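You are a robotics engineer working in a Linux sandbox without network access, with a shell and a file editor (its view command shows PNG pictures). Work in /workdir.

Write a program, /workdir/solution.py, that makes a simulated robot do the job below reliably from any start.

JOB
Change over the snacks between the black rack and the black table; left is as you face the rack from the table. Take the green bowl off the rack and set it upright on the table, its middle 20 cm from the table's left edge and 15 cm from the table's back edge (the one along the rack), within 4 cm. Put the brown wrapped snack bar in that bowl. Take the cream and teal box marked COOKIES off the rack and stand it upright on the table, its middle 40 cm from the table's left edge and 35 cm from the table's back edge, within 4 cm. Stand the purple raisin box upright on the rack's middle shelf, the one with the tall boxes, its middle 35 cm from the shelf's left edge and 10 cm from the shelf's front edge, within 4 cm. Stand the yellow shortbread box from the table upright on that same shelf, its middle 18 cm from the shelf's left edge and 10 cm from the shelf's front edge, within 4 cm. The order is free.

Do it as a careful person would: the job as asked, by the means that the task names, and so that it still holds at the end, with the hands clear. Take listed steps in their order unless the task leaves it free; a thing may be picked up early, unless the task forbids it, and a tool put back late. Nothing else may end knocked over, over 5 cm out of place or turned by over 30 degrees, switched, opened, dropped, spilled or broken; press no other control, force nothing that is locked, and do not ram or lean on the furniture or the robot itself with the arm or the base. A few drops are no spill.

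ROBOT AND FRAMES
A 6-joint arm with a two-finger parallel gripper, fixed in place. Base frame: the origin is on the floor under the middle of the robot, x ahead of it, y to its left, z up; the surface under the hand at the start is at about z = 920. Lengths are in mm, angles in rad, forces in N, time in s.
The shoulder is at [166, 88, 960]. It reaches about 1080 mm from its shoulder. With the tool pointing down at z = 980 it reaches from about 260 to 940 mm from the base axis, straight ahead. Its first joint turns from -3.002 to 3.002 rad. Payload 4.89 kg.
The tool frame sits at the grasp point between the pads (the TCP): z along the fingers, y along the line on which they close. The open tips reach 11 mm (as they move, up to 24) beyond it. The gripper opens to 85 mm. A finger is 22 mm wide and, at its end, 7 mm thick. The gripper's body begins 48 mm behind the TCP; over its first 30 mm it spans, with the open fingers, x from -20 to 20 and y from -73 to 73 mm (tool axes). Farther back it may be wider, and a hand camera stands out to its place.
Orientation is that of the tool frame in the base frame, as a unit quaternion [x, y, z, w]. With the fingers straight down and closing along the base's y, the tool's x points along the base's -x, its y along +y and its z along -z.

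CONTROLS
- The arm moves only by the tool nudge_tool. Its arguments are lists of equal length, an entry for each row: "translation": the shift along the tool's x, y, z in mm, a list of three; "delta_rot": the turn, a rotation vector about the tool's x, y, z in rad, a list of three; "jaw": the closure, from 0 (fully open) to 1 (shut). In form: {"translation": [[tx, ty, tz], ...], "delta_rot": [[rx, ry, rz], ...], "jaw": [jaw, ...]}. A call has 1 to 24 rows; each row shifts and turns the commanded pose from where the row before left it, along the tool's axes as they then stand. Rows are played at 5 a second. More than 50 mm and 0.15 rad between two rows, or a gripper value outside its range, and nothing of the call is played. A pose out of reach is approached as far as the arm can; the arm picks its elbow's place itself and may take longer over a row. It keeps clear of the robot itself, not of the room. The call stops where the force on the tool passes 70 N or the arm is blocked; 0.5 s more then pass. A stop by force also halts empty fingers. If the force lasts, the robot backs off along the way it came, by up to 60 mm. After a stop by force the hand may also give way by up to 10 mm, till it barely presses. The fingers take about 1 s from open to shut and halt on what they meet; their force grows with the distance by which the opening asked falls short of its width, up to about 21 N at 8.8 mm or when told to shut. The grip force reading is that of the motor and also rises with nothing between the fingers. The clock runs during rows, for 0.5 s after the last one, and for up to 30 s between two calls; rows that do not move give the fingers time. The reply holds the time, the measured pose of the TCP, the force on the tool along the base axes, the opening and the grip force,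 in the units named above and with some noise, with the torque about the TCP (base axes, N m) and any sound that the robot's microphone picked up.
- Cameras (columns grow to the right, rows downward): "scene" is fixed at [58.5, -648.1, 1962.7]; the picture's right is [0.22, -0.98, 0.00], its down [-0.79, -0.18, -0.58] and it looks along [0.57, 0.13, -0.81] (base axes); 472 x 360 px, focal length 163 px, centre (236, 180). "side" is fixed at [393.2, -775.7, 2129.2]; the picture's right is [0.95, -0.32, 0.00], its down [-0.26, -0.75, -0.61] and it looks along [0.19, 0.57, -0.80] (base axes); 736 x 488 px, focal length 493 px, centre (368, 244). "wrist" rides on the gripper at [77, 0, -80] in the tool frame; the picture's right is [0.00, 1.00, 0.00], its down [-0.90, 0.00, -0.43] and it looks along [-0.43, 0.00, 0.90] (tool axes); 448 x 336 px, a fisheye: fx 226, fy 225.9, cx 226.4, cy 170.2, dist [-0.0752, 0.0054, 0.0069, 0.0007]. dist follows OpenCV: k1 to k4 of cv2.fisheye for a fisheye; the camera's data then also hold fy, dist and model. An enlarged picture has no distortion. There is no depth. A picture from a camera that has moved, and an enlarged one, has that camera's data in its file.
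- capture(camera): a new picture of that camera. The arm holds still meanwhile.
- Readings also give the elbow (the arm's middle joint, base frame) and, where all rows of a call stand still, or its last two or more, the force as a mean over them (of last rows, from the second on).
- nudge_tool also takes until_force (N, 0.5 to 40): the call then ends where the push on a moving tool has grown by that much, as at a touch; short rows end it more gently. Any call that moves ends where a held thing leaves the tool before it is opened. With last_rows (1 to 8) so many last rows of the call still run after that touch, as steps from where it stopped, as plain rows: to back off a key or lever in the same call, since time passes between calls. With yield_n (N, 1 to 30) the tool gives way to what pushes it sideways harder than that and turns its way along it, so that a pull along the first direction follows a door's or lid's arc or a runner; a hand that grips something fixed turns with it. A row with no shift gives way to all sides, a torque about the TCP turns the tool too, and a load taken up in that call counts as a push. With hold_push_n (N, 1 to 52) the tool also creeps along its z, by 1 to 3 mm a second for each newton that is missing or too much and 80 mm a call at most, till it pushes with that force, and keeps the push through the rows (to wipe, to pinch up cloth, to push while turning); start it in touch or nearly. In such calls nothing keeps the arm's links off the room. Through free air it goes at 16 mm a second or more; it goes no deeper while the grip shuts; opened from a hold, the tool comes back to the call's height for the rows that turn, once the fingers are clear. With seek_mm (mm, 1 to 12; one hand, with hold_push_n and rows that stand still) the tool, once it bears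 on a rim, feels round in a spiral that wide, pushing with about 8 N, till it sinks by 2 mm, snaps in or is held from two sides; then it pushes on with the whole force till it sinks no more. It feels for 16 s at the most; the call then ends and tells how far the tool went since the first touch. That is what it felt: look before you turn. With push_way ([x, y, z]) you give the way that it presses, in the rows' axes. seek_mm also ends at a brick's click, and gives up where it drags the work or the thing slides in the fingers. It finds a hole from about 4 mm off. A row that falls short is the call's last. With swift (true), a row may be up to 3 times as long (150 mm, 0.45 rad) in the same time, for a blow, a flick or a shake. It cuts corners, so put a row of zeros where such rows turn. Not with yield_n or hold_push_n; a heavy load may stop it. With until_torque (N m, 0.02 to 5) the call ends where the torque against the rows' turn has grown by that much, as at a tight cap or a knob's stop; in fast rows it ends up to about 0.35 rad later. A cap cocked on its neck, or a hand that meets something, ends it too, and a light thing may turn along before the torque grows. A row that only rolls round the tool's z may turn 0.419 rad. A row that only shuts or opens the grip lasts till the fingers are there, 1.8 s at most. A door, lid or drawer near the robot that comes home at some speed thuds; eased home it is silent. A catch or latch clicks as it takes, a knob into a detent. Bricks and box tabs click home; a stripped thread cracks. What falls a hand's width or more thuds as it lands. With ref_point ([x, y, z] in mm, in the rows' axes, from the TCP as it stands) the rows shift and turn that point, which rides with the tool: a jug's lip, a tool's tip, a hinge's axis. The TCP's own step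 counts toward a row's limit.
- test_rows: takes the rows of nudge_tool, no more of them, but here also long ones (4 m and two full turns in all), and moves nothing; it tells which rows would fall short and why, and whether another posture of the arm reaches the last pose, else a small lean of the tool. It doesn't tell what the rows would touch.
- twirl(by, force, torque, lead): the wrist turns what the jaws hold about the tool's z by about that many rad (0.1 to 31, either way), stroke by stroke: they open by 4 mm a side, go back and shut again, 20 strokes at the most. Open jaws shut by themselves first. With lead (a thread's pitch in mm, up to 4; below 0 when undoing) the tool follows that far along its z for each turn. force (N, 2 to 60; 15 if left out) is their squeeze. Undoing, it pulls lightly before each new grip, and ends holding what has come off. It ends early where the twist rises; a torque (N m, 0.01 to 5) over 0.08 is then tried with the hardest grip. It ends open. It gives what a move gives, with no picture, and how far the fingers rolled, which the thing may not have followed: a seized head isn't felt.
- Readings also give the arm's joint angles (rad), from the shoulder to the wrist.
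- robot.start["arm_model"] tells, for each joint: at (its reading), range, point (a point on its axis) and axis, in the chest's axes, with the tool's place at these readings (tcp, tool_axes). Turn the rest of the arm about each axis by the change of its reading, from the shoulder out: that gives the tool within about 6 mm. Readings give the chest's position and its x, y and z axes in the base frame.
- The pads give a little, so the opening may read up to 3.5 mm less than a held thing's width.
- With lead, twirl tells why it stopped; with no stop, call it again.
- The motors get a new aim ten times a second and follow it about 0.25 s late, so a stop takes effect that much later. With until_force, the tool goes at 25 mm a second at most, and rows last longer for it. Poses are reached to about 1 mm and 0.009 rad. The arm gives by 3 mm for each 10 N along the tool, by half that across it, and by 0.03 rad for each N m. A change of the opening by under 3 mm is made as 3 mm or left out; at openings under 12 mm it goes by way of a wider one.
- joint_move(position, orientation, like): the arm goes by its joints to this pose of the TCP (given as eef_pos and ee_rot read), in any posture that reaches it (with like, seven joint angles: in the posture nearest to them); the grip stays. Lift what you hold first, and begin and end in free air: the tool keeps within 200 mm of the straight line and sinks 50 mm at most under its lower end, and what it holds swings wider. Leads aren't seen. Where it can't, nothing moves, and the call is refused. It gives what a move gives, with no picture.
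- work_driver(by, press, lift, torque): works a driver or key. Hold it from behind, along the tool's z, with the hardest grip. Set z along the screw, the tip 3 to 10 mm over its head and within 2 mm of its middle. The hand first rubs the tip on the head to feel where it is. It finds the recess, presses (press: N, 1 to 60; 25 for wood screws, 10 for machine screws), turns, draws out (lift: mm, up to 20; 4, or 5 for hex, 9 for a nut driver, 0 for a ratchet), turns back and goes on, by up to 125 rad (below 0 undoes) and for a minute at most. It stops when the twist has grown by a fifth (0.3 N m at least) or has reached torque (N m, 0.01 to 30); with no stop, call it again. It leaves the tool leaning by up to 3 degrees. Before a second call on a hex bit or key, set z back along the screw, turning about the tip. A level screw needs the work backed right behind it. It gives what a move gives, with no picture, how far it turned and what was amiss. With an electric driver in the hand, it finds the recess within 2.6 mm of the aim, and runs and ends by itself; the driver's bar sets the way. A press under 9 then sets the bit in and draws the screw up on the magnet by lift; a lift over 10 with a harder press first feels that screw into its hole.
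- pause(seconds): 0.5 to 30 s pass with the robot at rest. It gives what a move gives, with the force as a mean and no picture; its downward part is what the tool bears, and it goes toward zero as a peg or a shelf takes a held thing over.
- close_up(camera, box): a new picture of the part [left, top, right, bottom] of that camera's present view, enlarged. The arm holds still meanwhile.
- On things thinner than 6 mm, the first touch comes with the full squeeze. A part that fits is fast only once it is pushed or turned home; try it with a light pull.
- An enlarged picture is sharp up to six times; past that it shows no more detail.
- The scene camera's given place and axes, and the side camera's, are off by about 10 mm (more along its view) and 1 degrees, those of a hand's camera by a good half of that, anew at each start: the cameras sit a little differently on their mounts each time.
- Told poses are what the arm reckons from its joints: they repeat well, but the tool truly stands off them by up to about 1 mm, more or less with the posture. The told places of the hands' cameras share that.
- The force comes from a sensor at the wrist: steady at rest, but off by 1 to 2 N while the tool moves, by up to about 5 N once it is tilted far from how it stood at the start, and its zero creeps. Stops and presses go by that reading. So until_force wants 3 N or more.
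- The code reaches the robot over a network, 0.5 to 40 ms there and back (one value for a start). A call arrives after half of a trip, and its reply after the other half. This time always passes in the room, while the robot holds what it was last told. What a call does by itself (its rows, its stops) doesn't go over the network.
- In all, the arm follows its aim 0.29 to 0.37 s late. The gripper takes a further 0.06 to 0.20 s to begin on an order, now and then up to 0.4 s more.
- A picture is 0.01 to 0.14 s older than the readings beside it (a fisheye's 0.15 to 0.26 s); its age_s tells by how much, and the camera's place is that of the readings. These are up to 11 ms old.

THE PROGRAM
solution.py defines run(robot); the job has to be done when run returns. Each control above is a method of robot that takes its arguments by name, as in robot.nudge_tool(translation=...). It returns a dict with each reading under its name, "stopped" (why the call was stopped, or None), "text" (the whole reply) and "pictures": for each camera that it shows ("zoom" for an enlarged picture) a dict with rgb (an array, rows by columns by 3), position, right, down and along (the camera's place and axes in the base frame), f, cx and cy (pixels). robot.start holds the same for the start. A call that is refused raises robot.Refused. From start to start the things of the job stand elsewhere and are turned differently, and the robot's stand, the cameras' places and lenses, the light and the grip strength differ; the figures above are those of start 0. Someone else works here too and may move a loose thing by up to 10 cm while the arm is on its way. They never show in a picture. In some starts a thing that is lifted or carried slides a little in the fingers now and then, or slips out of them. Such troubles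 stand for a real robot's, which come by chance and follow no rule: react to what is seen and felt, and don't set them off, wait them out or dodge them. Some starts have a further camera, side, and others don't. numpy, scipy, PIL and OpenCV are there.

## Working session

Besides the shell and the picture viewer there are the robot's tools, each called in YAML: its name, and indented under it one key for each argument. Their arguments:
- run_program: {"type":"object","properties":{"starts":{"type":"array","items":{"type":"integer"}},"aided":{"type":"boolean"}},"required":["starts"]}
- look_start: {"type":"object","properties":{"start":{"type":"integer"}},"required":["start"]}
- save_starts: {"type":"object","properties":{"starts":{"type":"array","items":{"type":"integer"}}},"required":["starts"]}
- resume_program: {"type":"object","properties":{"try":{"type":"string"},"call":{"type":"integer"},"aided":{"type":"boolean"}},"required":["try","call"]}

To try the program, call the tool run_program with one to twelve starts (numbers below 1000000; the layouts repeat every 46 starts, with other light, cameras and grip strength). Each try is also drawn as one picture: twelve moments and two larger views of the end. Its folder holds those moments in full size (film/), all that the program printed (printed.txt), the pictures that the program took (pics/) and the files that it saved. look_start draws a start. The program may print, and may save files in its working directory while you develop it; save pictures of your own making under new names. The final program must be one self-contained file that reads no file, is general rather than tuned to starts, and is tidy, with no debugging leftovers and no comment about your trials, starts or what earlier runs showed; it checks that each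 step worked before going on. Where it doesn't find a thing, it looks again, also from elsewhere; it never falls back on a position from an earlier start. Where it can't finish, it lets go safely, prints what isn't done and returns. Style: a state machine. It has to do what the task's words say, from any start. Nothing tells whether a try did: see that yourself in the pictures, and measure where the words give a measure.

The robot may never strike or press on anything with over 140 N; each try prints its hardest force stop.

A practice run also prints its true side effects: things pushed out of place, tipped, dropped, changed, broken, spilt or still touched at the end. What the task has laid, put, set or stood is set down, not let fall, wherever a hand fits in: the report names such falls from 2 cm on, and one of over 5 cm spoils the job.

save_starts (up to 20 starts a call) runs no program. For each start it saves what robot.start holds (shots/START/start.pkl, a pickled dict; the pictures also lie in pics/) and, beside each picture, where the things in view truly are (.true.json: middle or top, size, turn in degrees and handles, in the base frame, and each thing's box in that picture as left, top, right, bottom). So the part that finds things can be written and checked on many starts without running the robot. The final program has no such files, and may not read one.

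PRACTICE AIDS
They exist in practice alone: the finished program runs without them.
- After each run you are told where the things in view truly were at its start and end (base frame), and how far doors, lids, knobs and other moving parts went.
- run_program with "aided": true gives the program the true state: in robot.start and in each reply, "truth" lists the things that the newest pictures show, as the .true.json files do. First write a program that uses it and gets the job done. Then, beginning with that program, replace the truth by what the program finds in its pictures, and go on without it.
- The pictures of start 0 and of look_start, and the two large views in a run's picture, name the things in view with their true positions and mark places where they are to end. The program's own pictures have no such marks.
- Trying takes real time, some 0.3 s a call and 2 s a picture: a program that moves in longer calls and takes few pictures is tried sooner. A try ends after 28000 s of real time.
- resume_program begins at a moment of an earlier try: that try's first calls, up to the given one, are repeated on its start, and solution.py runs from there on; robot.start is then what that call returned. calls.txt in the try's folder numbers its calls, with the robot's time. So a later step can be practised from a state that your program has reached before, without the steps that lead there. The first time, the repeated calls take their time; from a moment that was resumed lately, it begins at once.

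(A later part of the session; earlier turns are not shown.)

```bash
cd /workdir; cat src/00_head.py src/10_arm.py src/15_room.py src/20_motion.py
```

```text
"""Changes over the snacks between the rack and the table.

The hand camera finds the furniture and the things, a model of the arm plans every grip and path,
and a state machine (class Job) carries the steps out and checks each of them.

Lengths are in mm and angles in rad. Once the furniture is found, everything is reckoned in the room
frame: its origin is on the floor under the table's back left corner, x runs to the right along the
back edge, y towards the rack and z up.
"""
from collections import Counter
from functools import cached_property
from itertools import combinations

import cv2
import numpy as np
from scipy.ndimage import maximum_filter1d, uniform_filter1d
from scipy.optimize import least_squares
from scipy.sparse.csgraph import dijkstra
from scipy.spatial import ConvexHull
from scipy.spatial.distance import cdist
from scipy.spatial.transform import Rotation

FAR_ENOUGH = 60.0
JOINT_LEVERS = np.array([700.0, 650, 500, 300, 260, 110])


# ----------------------------------------------------------------------------
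# Small geometry
# ----------------------------------------------------------------------------
UP = np.array([0.0, 0.0, 1.0])
rad = np.radians


def vec(*values):
    return np.array(values, float)


def unit(v):
    return v / (np.linalg.norm(v, axis=-1, keepdims=True) + 1e-12)


def wrap(angle, period=2 * np.pi):
    return (angle + period / 2) % period - period / 2


def heading(angle):
    angle = np.asarray(angle, float)
    return np.stack([np.cos(angle), np.sin(angle), 0 * angle], -1)


def rotation(rotvec):
    return Rotation.from_rotvec(rotvec).as_matrix()


def rotvec(matrix):
    return Rotation.from_matrix(matrix).as_rotvec()


def about_z(angle):
    return rotation(np.multiply.outer(angle, UP))


def grid(*axes):
    """Every combination of the given values, one array for each axis."""
    return [a.ravel() for a in np.meshgrid(*[np.asarray(a, float) for a in axes], indexing="ij")]


def aim(azimuth, dip, roll):
    """Tool axes for fingers that point along an azimuth, dipped under the horizon.

    The camera hangs under the hand at roll 0 and rides on top of it at roll pi.
    """
    azimuth, dip, roll = np.broadcast_arrays(azimuth, dip, roll)
    ahead = heading(azimuth)
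    z = ahead * np.cos(dip)[..., None] - UP * np.sin(dip)[..., None]
    under = -ahead * np.sin(dip)[..., None] - UP * np.cos(dip)[..., None]
    x = under * np.cos(roll)[..., None] + np.cross(z, under) * np.sin(roll)[..., None]
    return np.stack([x, np.cross(z, x), z], -1)


class Pose:
    """A place p and axes R; both may be stacks of them."""

    def __init__(self, p, R=np.eye(3)):
        self.p, self.R = np.asarray(p, float), np.asarray(R, float)

    def __mul__(self, other):
        return Pose(self.p + (self.R @ other.p[..., None])[..., 0], self.R @ other.R)

    def __getitem__(self, index):
        return Pose(self.p[index], self.R[index])

    def inverse(self):
        back = np.swapaxes(self.R, -1, -2)
        return Pose(-(back @ self.p[..., None])[..., 0], back)

    def apply(self, points):
        return points @ np.swapaxes(self.R, -1, -2) + self.p[..., None, :]

    def shifted(self, offset):
        return Pose(self.p + offset, self.R)

    def backed(self, distance):
        return Pose(self.p - self.R[..., 2] * np.asarray(distance, float)[..., None], self.R)

    def towards(self, other, share):
        share = np.asarray(share, float)[..., None]
        turn = rotation(share * rotvec(other.R @ self.R.T))
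        return Pose(self.p + share * (other.p - self.p), turn @ self.R)

    @property
    def yaw(self):
        return np.arctan2(self.R[..., 1, 0], self.R[..., 0, 0])

    @property
    def tilt(self):
        return np.arccos(np.clip(self.R[..., 2, 2], -1, 1))


class Block:
    """A box that the robot keeps out of."""

    def __init__(self, pose, size):
        self.pose, self.half = pose, np.asarray(size, float) / 2

    @staticmethod
    def spanning(*ranges):
        ranges = np.array(ranges, float)
        return Block(Pose(ranges.mean(1)), ranges[:, 1] - ranges[:, 0])

    def beyond(self, local):
        return np.abs(local) - self.half

    def distance(self, points):
        out = self.beyond((points - self.pose.p) @ self.pose.R)
        deepest = np.maximum(np.maximum(out[..., 0], out[..., 1]), out[..., 2])
        np.maximum(out, 0, out=out)
        return np.sqrt(np.einsum("...i,...i", out, out)) + np.minimum(deepest, 0)

    def crosses(self, eye, points):
        """True for the points that the block hides from an eye."""
        start, way = (eye - self.pose.p) @ self.pose.R, (points - eye) @ self.pose.R + 1e-9
        one, other = (-self.half - start) / way, (self.half - start) / way
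        enter, leave = np.minimum(one, other).max(-1), np.maximum(one, other).min(-1)
        return (enter < leave) & (enter > 0) & (enter < 1 - 4 / np.linalg.norm(way, axis=-1))


class Drum(Block):
    """An upright cylinder that the robot keeps out of."""

    def beyond(self, local):
        out = np.abs(local) - self.half
        out[..., 0], out[..., 1] = np.hypot(local[..., 0], local[..., 1]) - self.half[0], -1e3
        return out


# ----------------------------------------------------------------------------
# The arm: kinematics, and its shape as balls (x, y, z, radius)
# ----------------------------------------------------------------------------
UPPER_ARM, FOREARM, SIDE_STEP, WRIST_LINK, HAND_LENGTH = 425.0, 392.0, 134.0, 100.0, 242.0
FULL_OPENING = 85.0
FOLDED = vec(0, -0.7, 1.65, 1.05, np.pi / 2, 0)
CAMERA_ON_HAND = Pose([77, 0, -80], np.array([[0, 1, 0], [-0.902, 0, -0.431], [-0.431, 0, 0.902]]).T)


def tip_reach(opening):
    """How far the finger tips stand beyond the TCP."""
    return np.interp(opening, [0, 20, 40, 60, 85], [24.5, 24.5, 23, 19.5, 11])


def hand_balls(opening):
    """The gripper with its camera in the tool frame."""
    tip, half = tip_reach(opening), opening / 2
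    elbow = np.interp(opening, [0, 40, 85], [55, 59, 65])
    balls = [(0, 0, -112, 40), (0, 0, -132, 40), (0, 0, -158, 42), (0, 0, -185, 41), (0, 0, -212, 41),
             (-43, 0, -94, 20), (-43, 0, -112, 20), (82, 0, -100, 22), (55, 0, -112, 12), (0, 0, -86, 30)]
    for side in (-1, 1):
        balls += [(x, side * y, -58, 10) for x in (-10, 10) for y in (6, 18)]
        balls += [(x, side * (half + 4), tip - 4, 4) for x in (-7, 7)]
        balls += [(x, side * (half + 7), tip - z, 7) for x in (-4, 4) for z in (14, 26)]
        balls += [(0, side * (half + 12), tip - 44, 14), (0, side * (half + 19), tip - 54, 14),
                  (0, side * (half + 19 + elbow) / 2, (tip - 54 - 88) / 2, 14), (0, side * elbow, -88, 14),
                  (0, side * 34, -76, 19)]
    return np.array(balls, float)


class Arm:
    def __init__(self, start):
        model = start["arm_model"]
        self.low, self.high = np.delete(np.array(model["range"], float), 2, axis=0).T
        self.pivot_on_base = vec(*start["chest position"]) + model["point"][0]
        self.stand_in(Pose(np.zeros(3)))

    def stand_in(self, base):
        """From now on work in the frame in which the robot's base has this pose."""
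        self.base = base
        self.pivot = base.apply(self.pivot_on_base[None])[0]
        self.own_blocks = [Block(base * Pose([-62, -178, 1120]), [62, 62, 660]),
                           Block(base * Pose([-55, -172, 1530]), [160, 160, 170]),
                           Block(base * Pose([20, -50, 500]), [300, 360, 620])]

    def links(self, q):
        q = np.atleast_2d(q)
        out, left = heading(q[:, 0] + self.base.yaw), heading(q[:, 0] + self.base.yaw + np.pi / 2)

        def leaning(angle):
            return out * np.sin(angle)[:, None] + UP * np.cos(angle)[:, None]

        elbow = self.pivot + UPPER_ARM * leaning(q[:, 1])
        wrist = elbow + FOREARM * leaning(q[:, 1] + q[:, 2])
        pitch = q[:, 1] + q[:, 2] - q[:, 3]
        link = leaning(pitch + np.pi / 2)
        z = -leaning(pitch) * np.sin(q[:, 4:5]) + left * np.cos(q[:, 4:5])
        x = -link * np.cos(q[:, 5:]) - np.cross(z, link) * np.sin(q[:, 5:])
        tcp = wrist + SIDE_STEP * left + WRIST_LINK * link + HAND_LENGTH * z
        return left, elbow, wrist, link, Pose(tcp, np.stack([x, np.cross(z, x), z], -1))

    def forward(self, q):
        tool = self.links(q)[-1]
        return tool if np.ndim(q) == 2 else tool[0]

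    def inverse(self, tool):
        """Joint angles for a stack of tool poses; rows of NaN where there are none."""
        p, R = np.reshape(tool.p, (-1, 3)), np.reshape(tool.R, (-1, 3, 3))
        x, z = R[..., 0], R[..., 2]
        centre = p - HAND_LENGTH * z - self.pivot
        with np.errstate(invalid="ignore", divide="ignore"):
            turn = np.arctan2(centre[:, 1], centre[:, 0]) - np.arcsin(SIDE_STEP / np.hypot(*centre.T[:2]))
            out, left = heading(turn), heading(turn + np.pi / 2)
            q5 = np.arccos(np.clip((z * left).sum(1), -1, 1))
            pitch = np.arctan2(-(z * out).sum(1), -z[:, 2])
            link = out * np.cos(pitch)[:, None] - UP * np.sin(pitch)[:, None]
            wrist = centre - WRIST_LINK * link
            far, high = (wrist * out).sum(1), wrist[:, 2]
            q3 = np.arccos((far ** 2 + high ** 2 - UPPER_ARM ** 2 - FOREARM ** 2) / (2 * UPPER_ARM * FOREARM))
            q2 = np.arctan2(far, high) - np.arctan2(FOREARM * np.sin(q3), UPPER_ARM + FOREARM * np.cos(q3))
            middle = (self.low[3] + self.high[3]) / 2
            q4 = wrap(q2 + q3 - pitch - middle) + middle
            q6 = np.arctan2(-(x * np.cross(z, link)).sum(1), -(x * link).sum(1))
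            q = np.stack([wrap(turn - self.base.yaw), q2, q3, q4, q5, q6], 1)
            q[~self.within_range(q)] = np.nan
        return q

    def within_range(self, q):
        """True where the joints are off their stops and the arm is off its singular postures."""
        inside = ((q > self.low + 0.04) & (q < self.high - 0.04)).all(1)
        wrist_out = (UPPER_ARM * np.sin(q[:, 1]) + FOREARM * np.sin(q[:, 1] + q[:, 2])
                     + WRIST_LINK * np.cos(q[:, 1] + q[:, 2] - q[:, 3]))
        return inside & (q[:, 2] > 0.14) & (np.abs(np.sin(q[:, 4])) > 0.25) & (wrist_out > 90)

    def clearance(self, q, opening, blocks, load=None, load_blocks=None):
        """The least gap between the robot (with the points of a load) and the blocks or itself."""
        q = np.atleast_2d(q)
        gaps = np.full(len(q), -np.inf)
        valid = np.flatnonzero(np.isfinite(q).all(1))
        for first in range(0, len(valid), 400):
            part = valid[first:first + 400]
            gaps[part] = self._clearance(q[part], opening, blocks, load, load_blocks)
        return gaps

    def _clearance(self, q, opening, blocks, load, load_blocks):
        left, elbow, wrist, link, tool = self.links(q)
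        shoulder = np.broadcast_to(self.pivot, elbow.shape)
        centre = tool.p - HAND_LENGTH * tool.R[..., 2]
        rods = [(shoulder + 138 * left, elbow + 138 * left, 48, 9), (elbow + 10 * left, elbow + 155 * left, 62, 4),
                (elbow + 7 * left, wrist + 7 * left, 43, 11), (wrist - 22 * left, wrist + 100 * left, 43, 5),
                (centre - 123 * link, centre - 30 * link, 43, 4), (centre - 26 * tool.R[..., 2], centre, 43, 2)]
        centres = [a[:, None] + np.linspace(0, 1, n)[:, None] * (b - a)[:, None] for a, b, _, n in rods]
        radii = [np.full(n, float(radius)) for _, _, radius, n in rods]
        hand = hand_balls(opening)
        outer, outer_radii = tool.apply(hand[:, :3]), hand[:, 3]
        points, sizes = np.concatenate(centres + [outer], 1), np.concatenate(radii + [outer_radii])
        gap = least_gap(points, sizes, blocks + self.own_blocks)
        if load is not None:
            carried = tool.apply(load)
            gap = np.minimum(gap, least_gap(carried, 0, (blocks if load_blocks is None else load_blocks)))
            outer, outer_radii = np.concatenate([outer, carried], 1), np.concatenate([outer_radii, 0 * load[:, 0]])
        own = [(shoulder - 160 * UP, shoulder, 70), (shoulder, shoulder + 150 * left, 65)] + [r[:3] for r in rods[:3]]
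        for a, b, radius in own:
            gap = np.minimum(gap, (distance_to_rod(outer, a, b) - outer_radii).min(1) - radius)
        for a, b, radius in own[:3]:
            gap = np.minimum(gap, distance_to_rod(np.concatenate(centres[3:], 1), a, b).min(1) - 43 - radius + 10)
        return gap


def least_gap(points, radii, blocks):
    """For each row of balls, the least gap to any block; gaps are told up to FAR_ENOUGH."""
    gap = np.full(len(points), FAR_ENOUGH)
    reach = np.max(radii) + FAR_ENOUGH
    low, high = points.min((0, 1)) - reach, points.max((0, 1)) + reach
    for block in blocks:
        extent = np.abs(block.pose.R) @ block.half
        if (block.pose.p + extent > low).all() and (block.pose.p - extent < high).all():
            gap = np.minimum(gap, (block.distance(points) - radii).min(1))
    return gap


def distance_to_rod(points, a, b):
    along, offset = (b - a)[:, None], points - a[:, None]
    share = np.clip((offset * along).sum(-1) / (along * along).sum(-1), 0, 1)
    return np.linalg.norm(offset - share[..., None] * along, axis=-1)


# ----------------------------------------------------------------------------
# The furniture, in the room frame, and the things of the job
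# ----------------------------------------------------------------------------
TABLE_Z, TABLE_LENGTH, TABLE_DEPTH = 920.0, 1475.0, 829.0
SHELF_Z, SHELF_LEFT, SHELF_FRONT = 1265.0, -81.0, 39.0
POSTS, POST_Y = (-72.0, 778.0), 45.0

TABLE = Block.spanning((0, TABLE_LENGTH), (-TABLE_DEPTH, 0), (0, TABLE_Z))
SHELF = Block.spanning((-90, 795), (34, 650), (1224, SHELF_Z))
RACK = [Block.spanning((-90, 795), (34, 650), (0, 957)), Block.spanning((-90, 795), (34, 650), (1538, 2300)),
        Block.spanning((300, 795), (10, 100), (1578, 1700))]
RACK += [Drum(Pose([x, POST_Y, 1150]), [42, 42, 2300]) for x in POSTS]
# Where the stock on the shelf and the gear on the table are kept.
STOCK = [Block.spanning((632, 700), (45, 245), (SHELF_Z, 1430)), Block.spanning((-20, 400), (465, 650), (SHELF_Z, 1490)),
         Block.spanning((400, 795), (350, 650), (SHELF_Z, 1490)), Block.spanning((0, 120), (-670, -390), (900, 955)),
         Block.spanning((790, TABLE_LENGTH), (-TABLE_DEPTH, -400), (TABLE_Z, 1000))]
FURNITURE = [TABLE, SHELF] + RACK + STOCK
# Where a thing that has not been seen yet may stand.
UNSEEN_ON_TABLE = Block.spanning((40, 760), (-560, 0), (TABLE_Z, TABLE_Z + 140))
UNSEEN_ON_SHELF = Block.spanning((60, 640), (30, 470), (SHELF_Z, SHELF_Z + 140))


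def top_under(point):
    return SHELF_Z if point[2] > SHELF_Z and point[1] > SHELF_FRONT - 10 else TABLE_Z


class Thing:
    """A loose thing. Its axes: x along its length, y through its thickness, z up when it stands upright.

    Its hues are the logarithms of red over green and blue over green; pale tells how much white belongs to it.
    """
    attitudes, pad_give = [np.eye(3)], 0.3

    def __init__(self, name, size, hues, pale, top, goal):
        self.name, self.size, self.hues, self.pale = name, vec(*size), np.array(hues), pale
        self.top, self.goal, self.width = top, goal and vec(*goal), size[1]
        self.pose, self.doubt = None, 0.0

    @property
    def pose(self):
        return self._pose

    @pose.setter
    def pose(self, pose):
        self._pose = pose
        if pose is not None:
            self.top = top_under(pose.p)

    def block(self, pose=None):
        return Block(pose or self.pose, self.size)

    def whereabouts(self):
        """A block that holds the thing, wherever it may be."""
        if self.pose is None:
            return UNSEEN_ON_SHELF if self.on_shelf else UNSEEN_ON_TABLE
        if self.doubt:
            return Block(Pose(self.pose.p, about_z(self.pose.yaw)), self.size + vec(2, 2, 0) * self.doubt)
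        return self.block()

    def corners(self):
        return np.stack(grid(*np.outer(self.size, [-0.5, 0.5])), 1)

    def outline(self):
        """Points on the edges, in the thing's own frame."""
        points = np.stack(grid(*[np.linspace(-0.5, 0.5, int(side / 28) + 2) for side in self.size]), 1)
        return points[(np.abs(points) > 0.49).sum(1) >= 2] * self.size

    @property
    def on_shelf(self):
        return self.top == SHELF_Z

    @property
    def upright(self):
        return self.pose.tilt < 0.2

    def strayed(self, before):
        """How far the thing's outline now lies from where it lay in an earlier pose."""
        return np.abs(self.block(before).distance(self.pose.apply(self.outline()))).max()

    def resting(self, pose):
        """The pose in which the thing comes to rest when it is let go in another."""
        k = np.argmax(np.abs(pose.R[2]))
        turn = np.cross(pose.R[:, k] * np.sign(pose.R[2, k]), UP)
        return Pose([*pose.p[:2], top_under(pose.p) + self.size[k] / 2],
                    rotation(unit(turn) * np.arcsin(np.linalg.norm(turn))) @ pose.R)

    def standing_at(self, places, yaws):
        return Pose(places + UP * self.size[2] / 2, about_z(yaws))


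class Box(Thing):
    attitudes = [np.eye(3), rotation([np.pi / 2, 0, 0]), rotation([0, np.pi / 2, 0])]
    grip_force, pad_give, open_to, run_up = 13.0, 2.2, FULL_OPENING, 75.0

    @property
    def release_to(self):
        return self.width + 32


class Bar(Thing):
    grip_force, open_to, run_up, release_to = 10.0, 74.0, 70.0, 50.0

    def corners(self):
        """A pillow, widest at its seams."""
        return np.concatenate([super().corners() * [0.74, 0.7, 1], super().corners()[::2] * [1, 1, 0]])


class Bowl(Thing):
    PROFILE = np.array([(31, 0), (45, 9), (57, 23), (66, 38), (71, 49)], float)
    WALL_SLOPE = rad(62)
    grip_force, open_to, run_up, release_to = None, 38.0, 50.0, 34.0

    def __init__(self, *details):
        super().__init__(*details)
        self.width = 5.0

    def block(self, pose=None):
        return Drum(pose or self.pose, self.size)

    def strayed(self, before):
        return np.linalg.norm(self.pose.p - before.p)

    def contains(self, pose):
        if pose is None or self.pose is None:
            return False
        return np.hypot(*(pose.p - self.pose.p)[:2]) < 45 and abs(pose.p[2] - self.pose.p[2]) < 45

    def rings(self, count, profile):
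        ring = heading(np.linspace(0, 2 * np.pi, count, endpoint=False))
        return np.concatenate([ring * r + UP * (z - self.size[2] / 2) for r, z in profile])

    def corners(self):
        return self.rings(36, self.PROFILE)

    def outline(self):
        return self.rings(16, self.PROFILE[::2])


def job_things():
    """The things in the order in which they are best moved."""
    green, teal, yellow, purple, brown = (-0.38, -0.21), (-0.8, 0), (0.16, -0.7), (0.4, 0.33), (0.24, -0.27)
    shelf_corner = vec(SHELF_LEFT, SHELF_FRONT, SHELF_Z)
    return [Bowl("green bowl", (142, 142, 49), [green], 0.25, SHELF_Z, (200, -150, TABLE_Z)),
            Box("cookie box", (162, 37, 124), [teal], 1.0, SHELF_Z, (400, -350, TABLE_Z)),
            Box("shortbread box", (150, 45, 75), [yellow], 0.4, TABLE_Z, tuple(shelf_corner + (180, 100, 0))),
            Box("raisin box", (98, 36, 135), [purple], 0.4, TABLE_Z, tuple(shelf_corner + (350, 100, 0))),
            Bar("snack bar", (125, 34, 21), [brown], 0.3, TABLE_Z, None)]


# ----------------------------------------------------------------------------
# Paths
# ----------------------------------------------------------------------------
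class Trouble(Exception):
    """A step did not work out; the job looks again and goes on from what it sees."""


class Space:
    """What a move has to keep clear of, with the hand as it is for that move."""

    def __init__(self, arm, blocks, opening, load=None, load_blocks=None):
        self.arm, self.blocks, self.opening, self.load, self.load_blocks = arm, blocks, opening, load, load_blocks

    def gaps(self, q):
        return self.arm.clearance(q, self.opening, self.blocks, self.load, self.load_blocks)

    def gaps_at(self, tools):
        return self.gaps(self.arm.inverse(tools))

    def straight(self, a, b):
        """Joint angles along the straight way between two tool poses, or None."""
        steps = max(np.linalg.norm(b.p - a.p) / 8, np.linalg.norm(rotvec(b.R @ a.R.T)) / 0.025)
        path = self.arm.inverse(a.towards(b, np.linspace(0, 1, int(steps) + 2)))
        return path if np.abs(np.diff(path, axis=0)).max() < 0.2 else None

    @staticmethod
    def by_joints(a, b):
        return np.linspace(a, b, int(np.abs((b - a) * JOINT_LEVERS).sum() / 14) + 2)

    def _passable(self, q, ends, margin):
        """True for postures that keep the margin, which shrinks near the route's ends to what there is."""
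        wanted = np.full(len(q), margin)
        for end, gap in zip(*ends):
            wanted = np.minimum(wanted, gap - 2 + 0.04 * np.abs((q - end) * JOINT_LEVERS).sum(1))
        fine = self.arm.within_range(q) | (np.abs(q - ends[0][0]).max(1) < 0.3)
        if self.load is not None:
            fine &= self._carried_well(self.arm.forward(q), self.arm.forward(ends[0]))
        fine[fine] = self.gaps(q[fine]) >= wanted[fine]
        return fine

    def _carried_well(self, tools, ends):
        """True where the load leans no more than at the route's ends, and is not out over the floor."""
        leans = np.arccos(np.clip(tools.R[:, 2] @ ends.R[:, 2].T, -1, 1)).sum(1)
        middle = self.load.mean(0, keepdims=True)
        left = min(ends.apply(middle)[:, 0, 0].min() - 10, 70)
        return (leans < np.arccos(min(ends.R[0, 2] @ ends.R[1, 2], 1)) + 0.24) & (tools.apply(middle)[:, 0, 0] > left)

    def _leg(self, a, b, ends, margin):
        """A clear way from a to b by the joints or in a straight line, or None."""
        for way in (lambda: self.by_joints(a, b), lambda: self.straight(self.arm.forward(a), self.arm.forward(b))):
            path = way()
            if path is not None and np.abs(path[[0, -1]] - [a, b]).max() < 0.05:
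                if self._passable(path[::5], ends, margin).all() and self._passable(path, ends, margin).all():
                    return path
        return None

    def _stations(self, start, goal, count, rng):
        """Postures to pass through: round both ends, and between them."""
        a, b = self.arm.forward(start), self.arm.forward(goal)
        share = np.clip(rng.uniform(-0.4, 1.4, count), 0, 1)
        tools = a.towards(b, share)
        spread = rng.uniform(0.1, 1, (count, 1))
        offset = rng.normal([0, -110, 20], [150, 130, 110], (count, 3)) * spread
        turn = rng.normal(0, 1.1, count) * spread[:, 0] ** 1.5
        turn[::5] = rng.uniform(-np.pi, np.pi, len(turn[::5]))
        q = self.arm.inverse(Pose(tools.p + offset, about_z(turn) @ tools.R))
        if self.load is None:
            blend = start + share[:, None] * (goal - start) + rng.normal(0, 0.45, (count, 6)) * spread
            folded = blend.copy()
            folded[:, 1:4] = FOLDED[1:4] + rng.normal(0, 0.3, (count, 3))
            q = np.concatenate([q, blend, folded[::2]])
        return rng.permutation(q[self.arm.within_range(q)])

    def _chain(self, nodes, ends, margin):
        """A chain of clear legs from the first node to the second by way of neighbours, or None."""
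        cost = cdist(nodes * JOINT_LEVERS, nodes * JOINT_LEVERS)
        rank = cost.argsort(1).argsort(1)
        rank[:2] //= 4
        i, j = np.nonzero(np.triu(np.minimum(rank, rank.T) <= 12, 1))
        clear = self._passable((nodes[i] + nodes[j]) / 2, ends, margin)
        graph, checked = np.zeros_like(cost), set()
        graph[i[clear], j[clear]] = cost[i[clear], j[clear]]
        for _ in range(120):
            before = dijkstra(graph, directed=False, indices=1, return_predecessors=True)[1]
            if before[0] < 0:
                break
            chain = [0]
            while chain[-1] != 1:
                chain.append(before[chain[-1]])
            for i, j in zip(chain, chain[1:]):
                if (i, j) not in checked and self._leg(nodes[i], nodes[j], ends, margin) is None:
                    graph[i, j] = graph[j, i] = 0
                    break
                checked.add((i, j))
            else:
                return nodes[chain]
        return None

    def route(self, start, goal, margin=24.0):
        """A short, clear path between two postures, or None."""
        ends = np.array([start, goal]), self.gaps(np.array([start, goal]))
        direct = self._leg(start, goal, ends, margin)
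        if direct is not None:
            return direct
        rng = np.random.default_rng(1)
        for count, margin in ((150, margin), (500, margin * 0.75), (1000, margin * 0.5)):
            stations = self._stations(start, goal, count * 6, rng)[:count * 4]
            chain = self._chain(np.concatenate([ends[0], stations[self._passable(stations, ends, margin)][:count]]),
                                ends, margin)
            if chain is not None:
                return self._cut_short(chain, ends, margin)
        return None

    def _cut_short(self, chain, ends, margin):
        legs, at = [], 0
        while at < len(chain) - 1:
            for ahead in range(len(chain) - 1, at, -1):
                leg = self._leg(chain[at], chain[ahead], ends, margin)
                if leg is not None:
                    legs.append(leg)
                    at = ahead
                    break
        return np.concatenate(legs)


class Driver:
    """Sends moves to the robot and keeps its last reading, in the arm's working frame."""

    def __init__(self, robot):
        self.robot, self.reading, self.arm = robot, robot.start, Arm(robot.start)
        self.jaw, self.give = 0.0, None

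    @property
    def tool(self):
        return self.arm.base * Pose(self.reading["eef_pos"], Rotation.from_quat(self.reading["ee_rot"]).as_matrix())

    @property
    def joints(self):
        return np.delete(np.array(self.reading["joint angles"], float), 2)

    @property
    def opening(self):
        return self.reading["opening"]

    @property
    def grip(self):
        return self.reading["grasp_force"]

    @property
    def force(self):
        return self.arm.base.R @ self.reading["wrist_force"]

    def play(self, tools, jaws=None, **options):
        """Goes through up to 24 tool poses; tells why the call was stopped, if it was."""
        now = self.tool
        before = Pose(np.concatenate([[now.p], tools.p[:-1]]), np.concatenate([[now.R], tools.R[:-1]]))
        steps = before.inverse() * tools
        jaws = np.full(len(tools.p), self.jaw) if jaws is None else np.asarray(jaws, float)
        self.reading = self.robot.nudge_tool(translation=steps.p.tolist(), delta_rot=rotvec(steps.R).tolist(),
                                             jaw=jaws.tolist(), **options)
        self.jaw = float(jaws[-1])
        return self.reading["stopped"]

    def rest(self):
        """Lets the arm and its readings settle."""
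        self.reading = self.robot.pause(seconds=0.5)

    def set_opening(self, opening, rows=1):
        """Moves the fingers, gently if there are several rows for it."""
        jaw = float(np.clip(1 - opening / FULL_OPENING, 0, 1))
        for _ in range(3):
            ramp = np.linspace(np.clip(1 - self.opening / FULL_OPENING, 0, 1), jaw, rows + 1)[1:]
            if not self.play(self.tool.towards(self.tool, np.zeros(rows + 2)), [*ramp, jaw, jaw]):
                break

    def gauge_grip(self):
        """Learns how far the fingers give for each newton, from the force with which they shut on nothing."""
        self.set_opening(0)
        self.give = 5.7 / np.clip(self.grip, 12, 60) + 0.1
        self.set_opening(FULL_OPENING)

    def squeeze(self, touch, force):
        """Shuts the fingers with a given force on a thing that they touch at a given opening."""
        for _ in range(3):
            asked = touch - force * self.give
            self.set_opening(touch + 4.5)
            self.set_opening(asked)
            if abs(self.grip - force) < 0.35 * force or self.grip < 1.5:
                break
            touch = asked + self.grip * self.give

    def line(self, tool, step, **options):
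        """Goes straight to a tool pose, by about step mm a row."""
        start = self.tool
        rows = int(max(np.linalg.norm(tool.p - start.p), 250 * np.linalg.norm(rotvec(tool.R @ start.R.T))) / step) + 1
        for part in np.array_split(np.arange(1, rows + 1), (rows + 23) // 24):
            stopped = self.play(start.towards(tool, part / rows), **options)
            if stopped:
                return stopped
        return None

    def follow(self, path, pace):
        """Plays a path of postures with soft starts and ends; pace is a share of the top speed."""
        tools = self.arm.forward(path)
        shifts = np.linalg.norm(np.diff(tools.p, axis=0), axis=1)
        turns = np.linalg.norm(rotvec(tools.R[1:] @ np.swapaxes(tools.R[:-1], 1, 2)), axis=1)
        effort = np.maximum.reduce([shifts / 44, turns / 0.13, np.abs(np.diff(path, axis=0)).max(1) / 0.15])
        along = np.concatenate([[0], np.cumsum(effort / np.broadcast_to(pace, len(path))[1:] + 1e-9)])
        calls = int(along[-1] / 20.5) + 1
        for call in range(calls):
            length = along[-1] / calls
            rows = int(np.ceil(length)) + 3
            speed = np.minimum(np.minimum(np.arange(1, rows + 1), np.arange(rows, 0, -1)) / 4, 1)
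            marks = length * (call + np.cumsum(speed) / speed.sum())
            leg = self.arm.forward(np.stack([np.interp(marks, along, column) for column in path.T], 1))
            stopped = self.play(leg)
            if stopped:
                return stopped
            if np.linalg.norm(self.tool.p - leg.p[-1]) > 12:
                return "the arm fell short"
        return None
```

```bash
cd /workdir; cat src/30_plan.py
```

```text
# ----------------------------------------------------------------------------
# Grips, places and viewpoints
# ----------------------------------------------------------------------------
class Options:
    """Equally long stacks of candidates that are filtered and sorted together."""

    def __init__(self, **stacks):
        self.__dict__.update(stacks)

    def __getitem__(self, index):
        return Options(**{name: stack[index] for name, stack in vars(self).items()})

    def __len__(self):
        return len(self.cost)

    def cheapest_first(self):
        return self[np.argsort(self.cost, kind="stable")[:np.isfinite(self.cost).sum()]]


def crowding(gap, least, ample):
    """A cost that grows as a gap shrinks from ample to least, and forbids less."""
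    with np.errstate(invalid="ignore"):
        return np.where(gap >= least, 30 * np.clip((ample - gap) / (ample - least), 0, 1) ** 2, np.inf)


def hand_gap(tools, opening, block):
    balls = hand_balls(opening)
    return (block.distance(tools.apply(balls[:, :3])) - balls[:, 3]).min(-1)


def box_grips(thing):
    """Grips across the thickness of a box that stands on a narrow side.

    A grip is: tool (where the fingers close), way_in (their direction), hold (the thing in the tool
    frame once they have closed) and cost. A skewed grip turns the box as the fingers close.
    """
    pose = thing.pose
    lengthwise = np.cross(pose.R[:, 1], UP)
    if np.linalg.norm(lengthwise) < 0.9:
        return None
    length, height = np.abs(unit(lengthwise) @ pose.R) @ thing.size, np.abs(pose.R[2]) @ thing.size
    end, skew, dip, roll, inset, depth = grid(
        [0, np.pi], rad([0, -8, 8, -16, 16, -24, 24]), rad(np.r_[12:30:3, 30:76:5]), [0, np.pi],
        [18, 24, 32, 42, 56, length / 2], [12, 20, 30, 40, 50])
    azimuth = np.arctan2(lengthwise[1], lengthwise[0]) + end
    point = pose.p - heading(azimuth) * (length / 2 - inset)[:, None] + UP * (height / 2 - depth)[:, None]
    tool, square = Pose(point, aim(azimuth + skew, dip, roll)), Pose(point, aim(azimuth, dip, roll))
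    lever = np.abs(length / 2 - inset - 5 * np.cos(dip))
    bite = depth + tip_reach(thing.width) * np.sin(dip) + 11 * np.cos(dip)
    cost = 0.008 * lever ** 2 + 0.04 * np.degrees(skew) ** 2 + np.maximum(60 - bite, 0) + 2 * (roll > 0)
    cost += crowding(np.minimum(hand_gap(tool, FULL_OPENING, thing.block()), 99), 5, 10)
    knuckles = square.apply(vec(0, 0, -28) + np.outer([-11, 11], [1, 0, 0]))
    cost[(palm_gap(square, thing) < 5) | (thing.block().distance(knuckles).min(1) < 0)] = np.inf
    way_in = unit(tool.R[..., 2] * [1, 1, 0.25 if thing.on_shelf else 1])
    return Options(tool=tool, way_in=way_in, hold=square.inverse() * pose, cost=cost)


def palm_gap(tools, thing):
    """The gap between a gripped thing and the hand, fingers aside."""
    balls = hand_balls(thing.width)
    balls = balls[balls[:, 2] < -50]
    return (thing.block().distance(tools.apply(balls[:, :3])) - balls[:, 3]).min(-1)


def box_pinches(thing):
    """Slanted pinches low on an end of an upright box, for one that offers no square grip."""
    pose, (length, thickness, height) = thing.pose, thing.size
    end, skew, dip, roll, level = grid([0, np.pi], rad(np.arange(-57.5, 58, 2.5)), rad(np.arange(5, 33, 2.5)),
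                                       [0, np.pi], [0.36, 0.5, 0.68])
    azimuth, slant, side = pose.yaw + end, np.abs(skew), np.where(skew >= 0, 1, -1)[:, None]
    corner = pose.p - heading(azimuth) * length / 2 + heading(azimuth + np.pi / 2) * side * thickness / 2
    cover = np.clip((FULL_OPENING - 10 - thickness / np.cos(slant)) / np.maximum(np.tan(slant), 1e-3), 5, 30)
    across = np.minimum((thickness / np.cos(slant) + cover * np.tan(slant)) / 2, 39)
    way_in = heading(azimuth + skew)
    rise = UP * (height * (level - 0.5))[:, None]
    point = corner + way_in * (cover - 11)[:, None] - heading(azimuth + skew + np.pi / 2) * side * across[:, None]
    square = Pose(pose.p - heading(azimuth) * (length / 2 - 20 + 12 * slant[:, None]) + rise, aim(azimuth, dip, roll))
    cost = np.degrees(slant) + 0.15 * np.maximum(np.degrees(slant) - 42, 0) ** 2 + 12 * level
    return Options(tool=Pose(point + rise, aim(azimuth + skew, dip, roll)), way_in=way_in,
                   hold=square.inverse() * pose, cost=cost)


def bar_grips(bar):
    """Grips from above on the middle of the bar."""
    if abs(bar.pose.R[2, 1]) > 0.5:
        return None
    end, skew, dip, slide = grid([0, np.pi], rad([0, -10, 10, -20, 20, -30, 30]),
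                                 rad([45, 55, 65, 75, 90, 105, 115, 125]), [0, -15, 15, -28, 28])
    azimuth = bar.pose.yaw + end
    axes, square = aim(azimuth + skew, dip, 0), aim(azimuth, dip, 0)
    tips = bar.pose.p + bar.pose.R[:, 0] * slide[:, None] + UP * (11 * np.abs(np.cos(dip)) - 6)[:, None]
    point = tips - axes[..., 2] * tip_reach(bar.width)
    cost = 0.3 * np.abs(np.degrees(dip) - 90) + 0.05 * np.degrees(skew) ** 2 + 0.6 * np.abs(slide)
    return Options(tool=Pose(point, axes), way_in=axes[..., 2], hold=Pose(point, square).inverse() * bar.pose, cost=cost)


def bowl_grips(bowl):
    """Grips on the bowl's wall, one finger inside and one outside; the wall swings parallel to them."""
    if not bowl.upright:
        return None
    azimuth, dip, roll = grid(rad(np.arange(0, 360, 5)), rad(np.arange(28, 63, 3.4)), [np.pi / 2, -np.pi / 2])
    wall = bowl.pose.p - heading(azimuth) * 62 + UP * (36 - bowl.size[2] / 2)
    tool = Pose(wall, aim(azimuth, dip, roll)).backed(9 + 0 * dip)
    square = Pose(wall, aim(azimuth, Bowl.WALL_SLOPE, roll)).backed(9 + 0 * dip)
    return Options(tool=tool, way_in=tool.R[..., 2], hold=square.inverse() * bowl.pose,
                   cost=0.03 * np.degrees(Bowl.WALL_SLOPE - dip) ** 2)


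class Planner:
    def __init__(self, driver, things):
        self.driver, self.arm, self.things = driver, driver.arm, things
        self.bowl, self.bar = things[0], things[-1]

    def blocks(self, *but):
        """All that is in the room, but for the given things and blocks."""
        if self.bowl in but and self.bowl.contains(self.bar.pose):
            but += (self.bar,)
        return ([block for block in FURNITURE if block not in but]
                + [thing.whereabouts() for thing in self.things if thing not in but])

    def space(self, opening, *but):
        return Space(self.arm, self.blocks(*but), opening)

    def carrying(self, thing, hold, *load_may_touch, sag=0.0):
        """The space for the hand with a thing in it, which may have slid down in the fingers by sag."""
        outline = thing.outline()
        outline[outline[:, 2] < 0] -= UP * sag
        return Space(self.arm, self.blocks(thing), thing.width, hold.apply(outline), self.blocks(thing, *load_may_touch))

    def grips(self, thing, pinch=False):
        """The grips that the arm can make, best first, each with a pose before it and one after it."""
        maker = box_pinches if pinch else {Bowl: bowl_grips, Bar: bar_grips, Box: box_grips}[type(thing)]
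        grips = maker(thing)
        if grips is None:
            return []
        grips = grips.cheapest_first()
        opening = thing.open_to
        grips.before = grips.tool.shifted(-grips.way_in * thing.run_up)
        grips.cost += crowding(self.space(opening, thing, TABLE).gaps_at(grips.tool), 5, 18)
        grips.cost[hand_gap(grips.tool, opening, TABLE) < 3] = np.inf
        grips.cost[Space(self.arm, [TABLE], opening).gaps_at(grips.tool.shifted(UP * 10)) < 12] = np.inf
        grips = grips.cheapest_first()
        grips.cost += crowding(self.space(opening).gaps_at(grips.before), 7, 20)
        grips.cost += self.strain(self.arm.inverse(grips.tool))
        return grips.cheapest_first()

    def strain(self, q):
        """A cost for postures with little room to move on."""
        to_stop = np.minimum(q - self.arm.low, self.arm.high - q)[:, [0, 3, 5]].min(1)
        cost = crowding(q[:, 2], 0.14, 0.5) + crowding(to_stop, 0.04, 0.15) + crowding(np.sin(q[:, 4]), 0.25, 0.4)
        return cost / 3

    def lift_off(self, thing, tool, hold, low=False):
        """The pose to which a gripped thing is first raised."""
        support = SHELF if thing.on_shelf else TABLE
        space = self.carrying(thing, hold, support, *([self.bowl] if isinstance(thing, Bar) else []))
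        rise, back = grid([10] if low else [10, 16, 24, 32, 42, 52], [0, 12, 25, 45])
        tools = Pose(tool.p + UP * rise[:, None] + unit((self.arm.pivot - tool.p) * [1, 1, 0]) * back[:, None],
                     np.tile(tool.R, (len(rise), 1, 1)))
        q = self.arm.inverse(tools)
        cost = crowding(space.gaps(q), 2, 22) + self.strain(q) - 0.5 * rise + 0.15 * back
        return tools[np.argmin(cost)] if np.isfinite(cost).any() else None

    def way_out(self, thing):
        """A pose straight back from the thing that the hand is at, reached without nearing anything else."""
        tool, space = self.driver.tool, self.space(thing.open_to, thing)
        back = -tool.R[:, 2]
        for distance in (90, 55, 25):
            for way in (back + 0.3 * UP, back, back * [1, 1, 0.3], back * [1, 1, 0], UP):
                goal = tool.shifted(unit(way) * distance)
                path = space.straight(tool, goal)
                if path is not None and space.gaps(path).min() > min(space.gaps(path[0])[0] - 1, 8):
                    return goal
        return None

    def goal_poses(self, thing):
        """Poses in which the thing has reached its goal, and what each costs."""
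        if isinstance(thing, Bar):
            yaw = rad(np.arange(0, 360, 15))
            places = self.bowl.pose.p + UP * 19 - heading(yaw) * 8
            return Pose(places, about_z(yaw) @ rotation([0, rad(20), 0])), 0 * yaw
        yaw, dx, dy = grid(rad(np.arange(0, 360, 10)), [0, -13, 13], [0, -13, 13])
        return thing.standing_at(thing.goal + np.stack([dx, dy, 0 * dx], 1), yaw), np.hypot(dx, dy) * 1.2

    def places(self, thing, hold, poses, cost, joints, low=False):
        """Of the poses for a held thing, those that the arm can set it down in and draw back from."""
        support = SHELF if poses.p[0, 2] > SHELF_Z else TABLE
        touched = [self.bowl] if isinstance(thing, Bar) else []
        places = Options(pose=poses, tool=poses * hold.inverse(), cost=cost.copy())
        q = self.arm.inverse(places.tool)
        places.cost += self.strain(q) + 0.008 * np.linalg.norm((q - joints) * JOINT_LEVERS, axis=1)
        places = places.cheapest_first()
        opening = thing.release_to
        down = Space(self.arm, self.blocks(thing, *touched), opening, hold.apply(thing.outline()),
                     self.blocks(thing, support, *touched))
        places.cost += crowding(down.gaps_at(places.tool), 6, 24)
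        places = places.cheapest_first()
        rises, raised = vec(10) if low else vec(52, 40, 26), self.carrying(thing, hold, support)
        costs = [crowding(raised.gaps_at(places.tool.shifted(UP * rise)), 7, 20) + 0.6 * (rises[0] - rise) for rise in rises]
        places.above = places.tool.shifted(np.outer(rises[np.argmin(costs, 0)], UP))
        places.cost += np.min(costs, 0)
        way_out = places.tool.R[..., 2] * [1, 1, 0.3 if support is SHELF and not isinstance(thing, Bowl) else 1]
        places.after = places.tool.shifted(-unit(way_out) * 70)
        places.cost += crowding(self.space(opening, thing).gaps_at(places.after), 7, 20)
        return places.cheapest_first()

    def carry_route(self, thing, hold, start, place, low=False):
        goal = self.arm.inverse(place.above)[0]
        if low:
            return self.carrying(thing, hold, SHELF).route(start, goal, 12)
        for sag in (24, 0):
            path = self.carrying(thing, hold, sag=sag).route(start, goal, 22)
            if path is not None:
                return path
        return None

    def transfer(self, thing, poses, cost, pinch=False):
        """The best way to take the thing to one of the poses, or None."""
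        grips = self.grips(thing, pinch)
        if not len(grips):
            return None
        kinds = np.c_[grips.tool.R[:, 2], np.sign(grips.hold.R[:, 2, 0]) * isinstance(thing, Box)]
        for detail in (kinds, np.c_[kinds, np.round(grips.hold.p / 25)]):
            firsts = np.sort(np.unique(np.round(detail, 2), axis=0, return_index=True)[1])
            for _, grip, place in self.pairs(thing, grips[firsts[:150]], poses, cost, pinch):
                raised = self.lift_off(thing, grip.tool, grip.hold, pinch)
                if raised is None:
                    continue
                if self.carry_route(thing, grip.hold, self.arm.inverse(raised)[0], place, pinch) is None:
                    continue
                path = self.space(thing.open_to).route(self.driver.joints, self.arm.inverse(grip.before)[0])
                if path is not None:
                    return Options(grip=grip, path=path, poses=poses, pose_cost=cost, low=pinch, place=place)
        return None

    def pairs(self, thing, grips, poses, cost, low, count=3):
        """The few best pairs of a grip and a place, by the sum of their costs."""
        pairs = []
        for i in range(len(grips)):
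            grip = grips[i]
            if len(pairs) == count and grip.cost + cost.min() + 6 > pairs[-1][0]:
                break
            places = self.places(thing, grip.hold, poses, cost, self.arm.inverse(grip.tool)[0], low)
            if len(places):
                pairs = sorted(pairs + [(grip.cost + places.cost[0], grip, places[0])], key=lambda p: p[0])[:count]
        return pairs

    def parking_poses(self, thing):
        """Upright poses on the thing's own surface from which it is easy to take it on."""
        if thing.on_shelf:
            x, y, turn = grid(np.arange(300, 520, 35), [135, 160], rad(np.arange(0, 360, 10)))
            z = SHELF_Z
        else:
            x, y, turn = grid(np.arange(200, 620, 80), np.arange(-600, -140, 90), rad(np.arange(0, 360, 20)))
            z = TABLE_Z
        poses = thing.standing_at(np.stack([x, y, 0 * x + z], 1), turn)
        offset = poses.p - self.arm.pivot
        bearing = np.arctan2(offset[:, 1], offset[:, 0])
        facing = wrap(turn - (rad(72) if thing.on_shelf else bearing), np.pi)
        cost = 0.03 * np.degrees(facing) ** 2 + 0.1 * np.abs(np.hypot(offset[:, 0], offset[:, 1]) - 650)
        cost += 0.03 * np.linalg.norm(poses.p - thing.pose.p, axis=1)
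        for other in self.things:
            if other is not thing and other.goal is not None and other.goal[2] == z and not thing.on_shelf:
                cost[np.linalg.norm((poses.p - other.goal)[:, :2], axis=1) < 190] = np.inf
        keep = np.argsort(cost)[:250]
        return poses[keep], cost[keep]

    def viewpoints(self, target, distance, space, hidden, least, taken):
        """Postures, best first, from which the hand camera sees a point freely and unlike in the views taken."""
        azimuth, dip, roll, scale, aside = grid(rad(np.arange(-150, 180, 15)), rad(np.arange(0, 116, 11.5)),
                                                rad([0, 80, -80, 165, -165]), [0.8, 1, 1.25, 1.55], [-0.3, -0.1])
        axes = aim(azimuth, dip, roll)
        sight = unit(axes @ CAMERA_ON_HAND.R[:, 2] + (axes @ CAMERA_ON_HAND.R[:, 1]) * aside[:, None])
        eye = target - sight * (distance * scale)[:, None]
        q = self.arm.inverse(Pose(eye - axes @ CAMERA_ON_HAND.p, axes))
        cost = (self.strain(q) + 50 * np.abs(np.log(scale)) + 0.7 * np.degrees(np.arccos(-sight[:, 2]))
                + 0.015 * np.linalg.norm((q - self.driver.joints) * JOINT_LEVERS, axis=1))
        cost += 25 * (target[2] > SHELF_Z) * (1 - unit(sight[:, :2])[:, 1])
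        for view in taken:
            cost += 40 * np.clip(1 - np.linalg.norm(eye - view.camera.p, axis=1) / (0.45 * distance), 0, 1)
            cost += 12 * np.clip(axes[..., 1] @ view.camera.R[:, 0], 0, 1)
        views = Options(q=q, eye=eye, cost=cost).cheapest_first()
        ray = views.eye[:, None] + np.linspace(0, 0.8, 16)[:, None] * (target - views.eye)[:, None]
        unsure = [thing for thing in self.things if thing.pose is None or thing.doubt]
        views.cost += crowding(least_gap(ray, 0, self.blocks(*hidden, *unsure)), 15, 50)
        views = views.cheapest_first()[:2500]
        views.cost += crowding(space.gaps(views.q), least, FAR_ENOUGH) / 2
        return views.cheapest_first()
```

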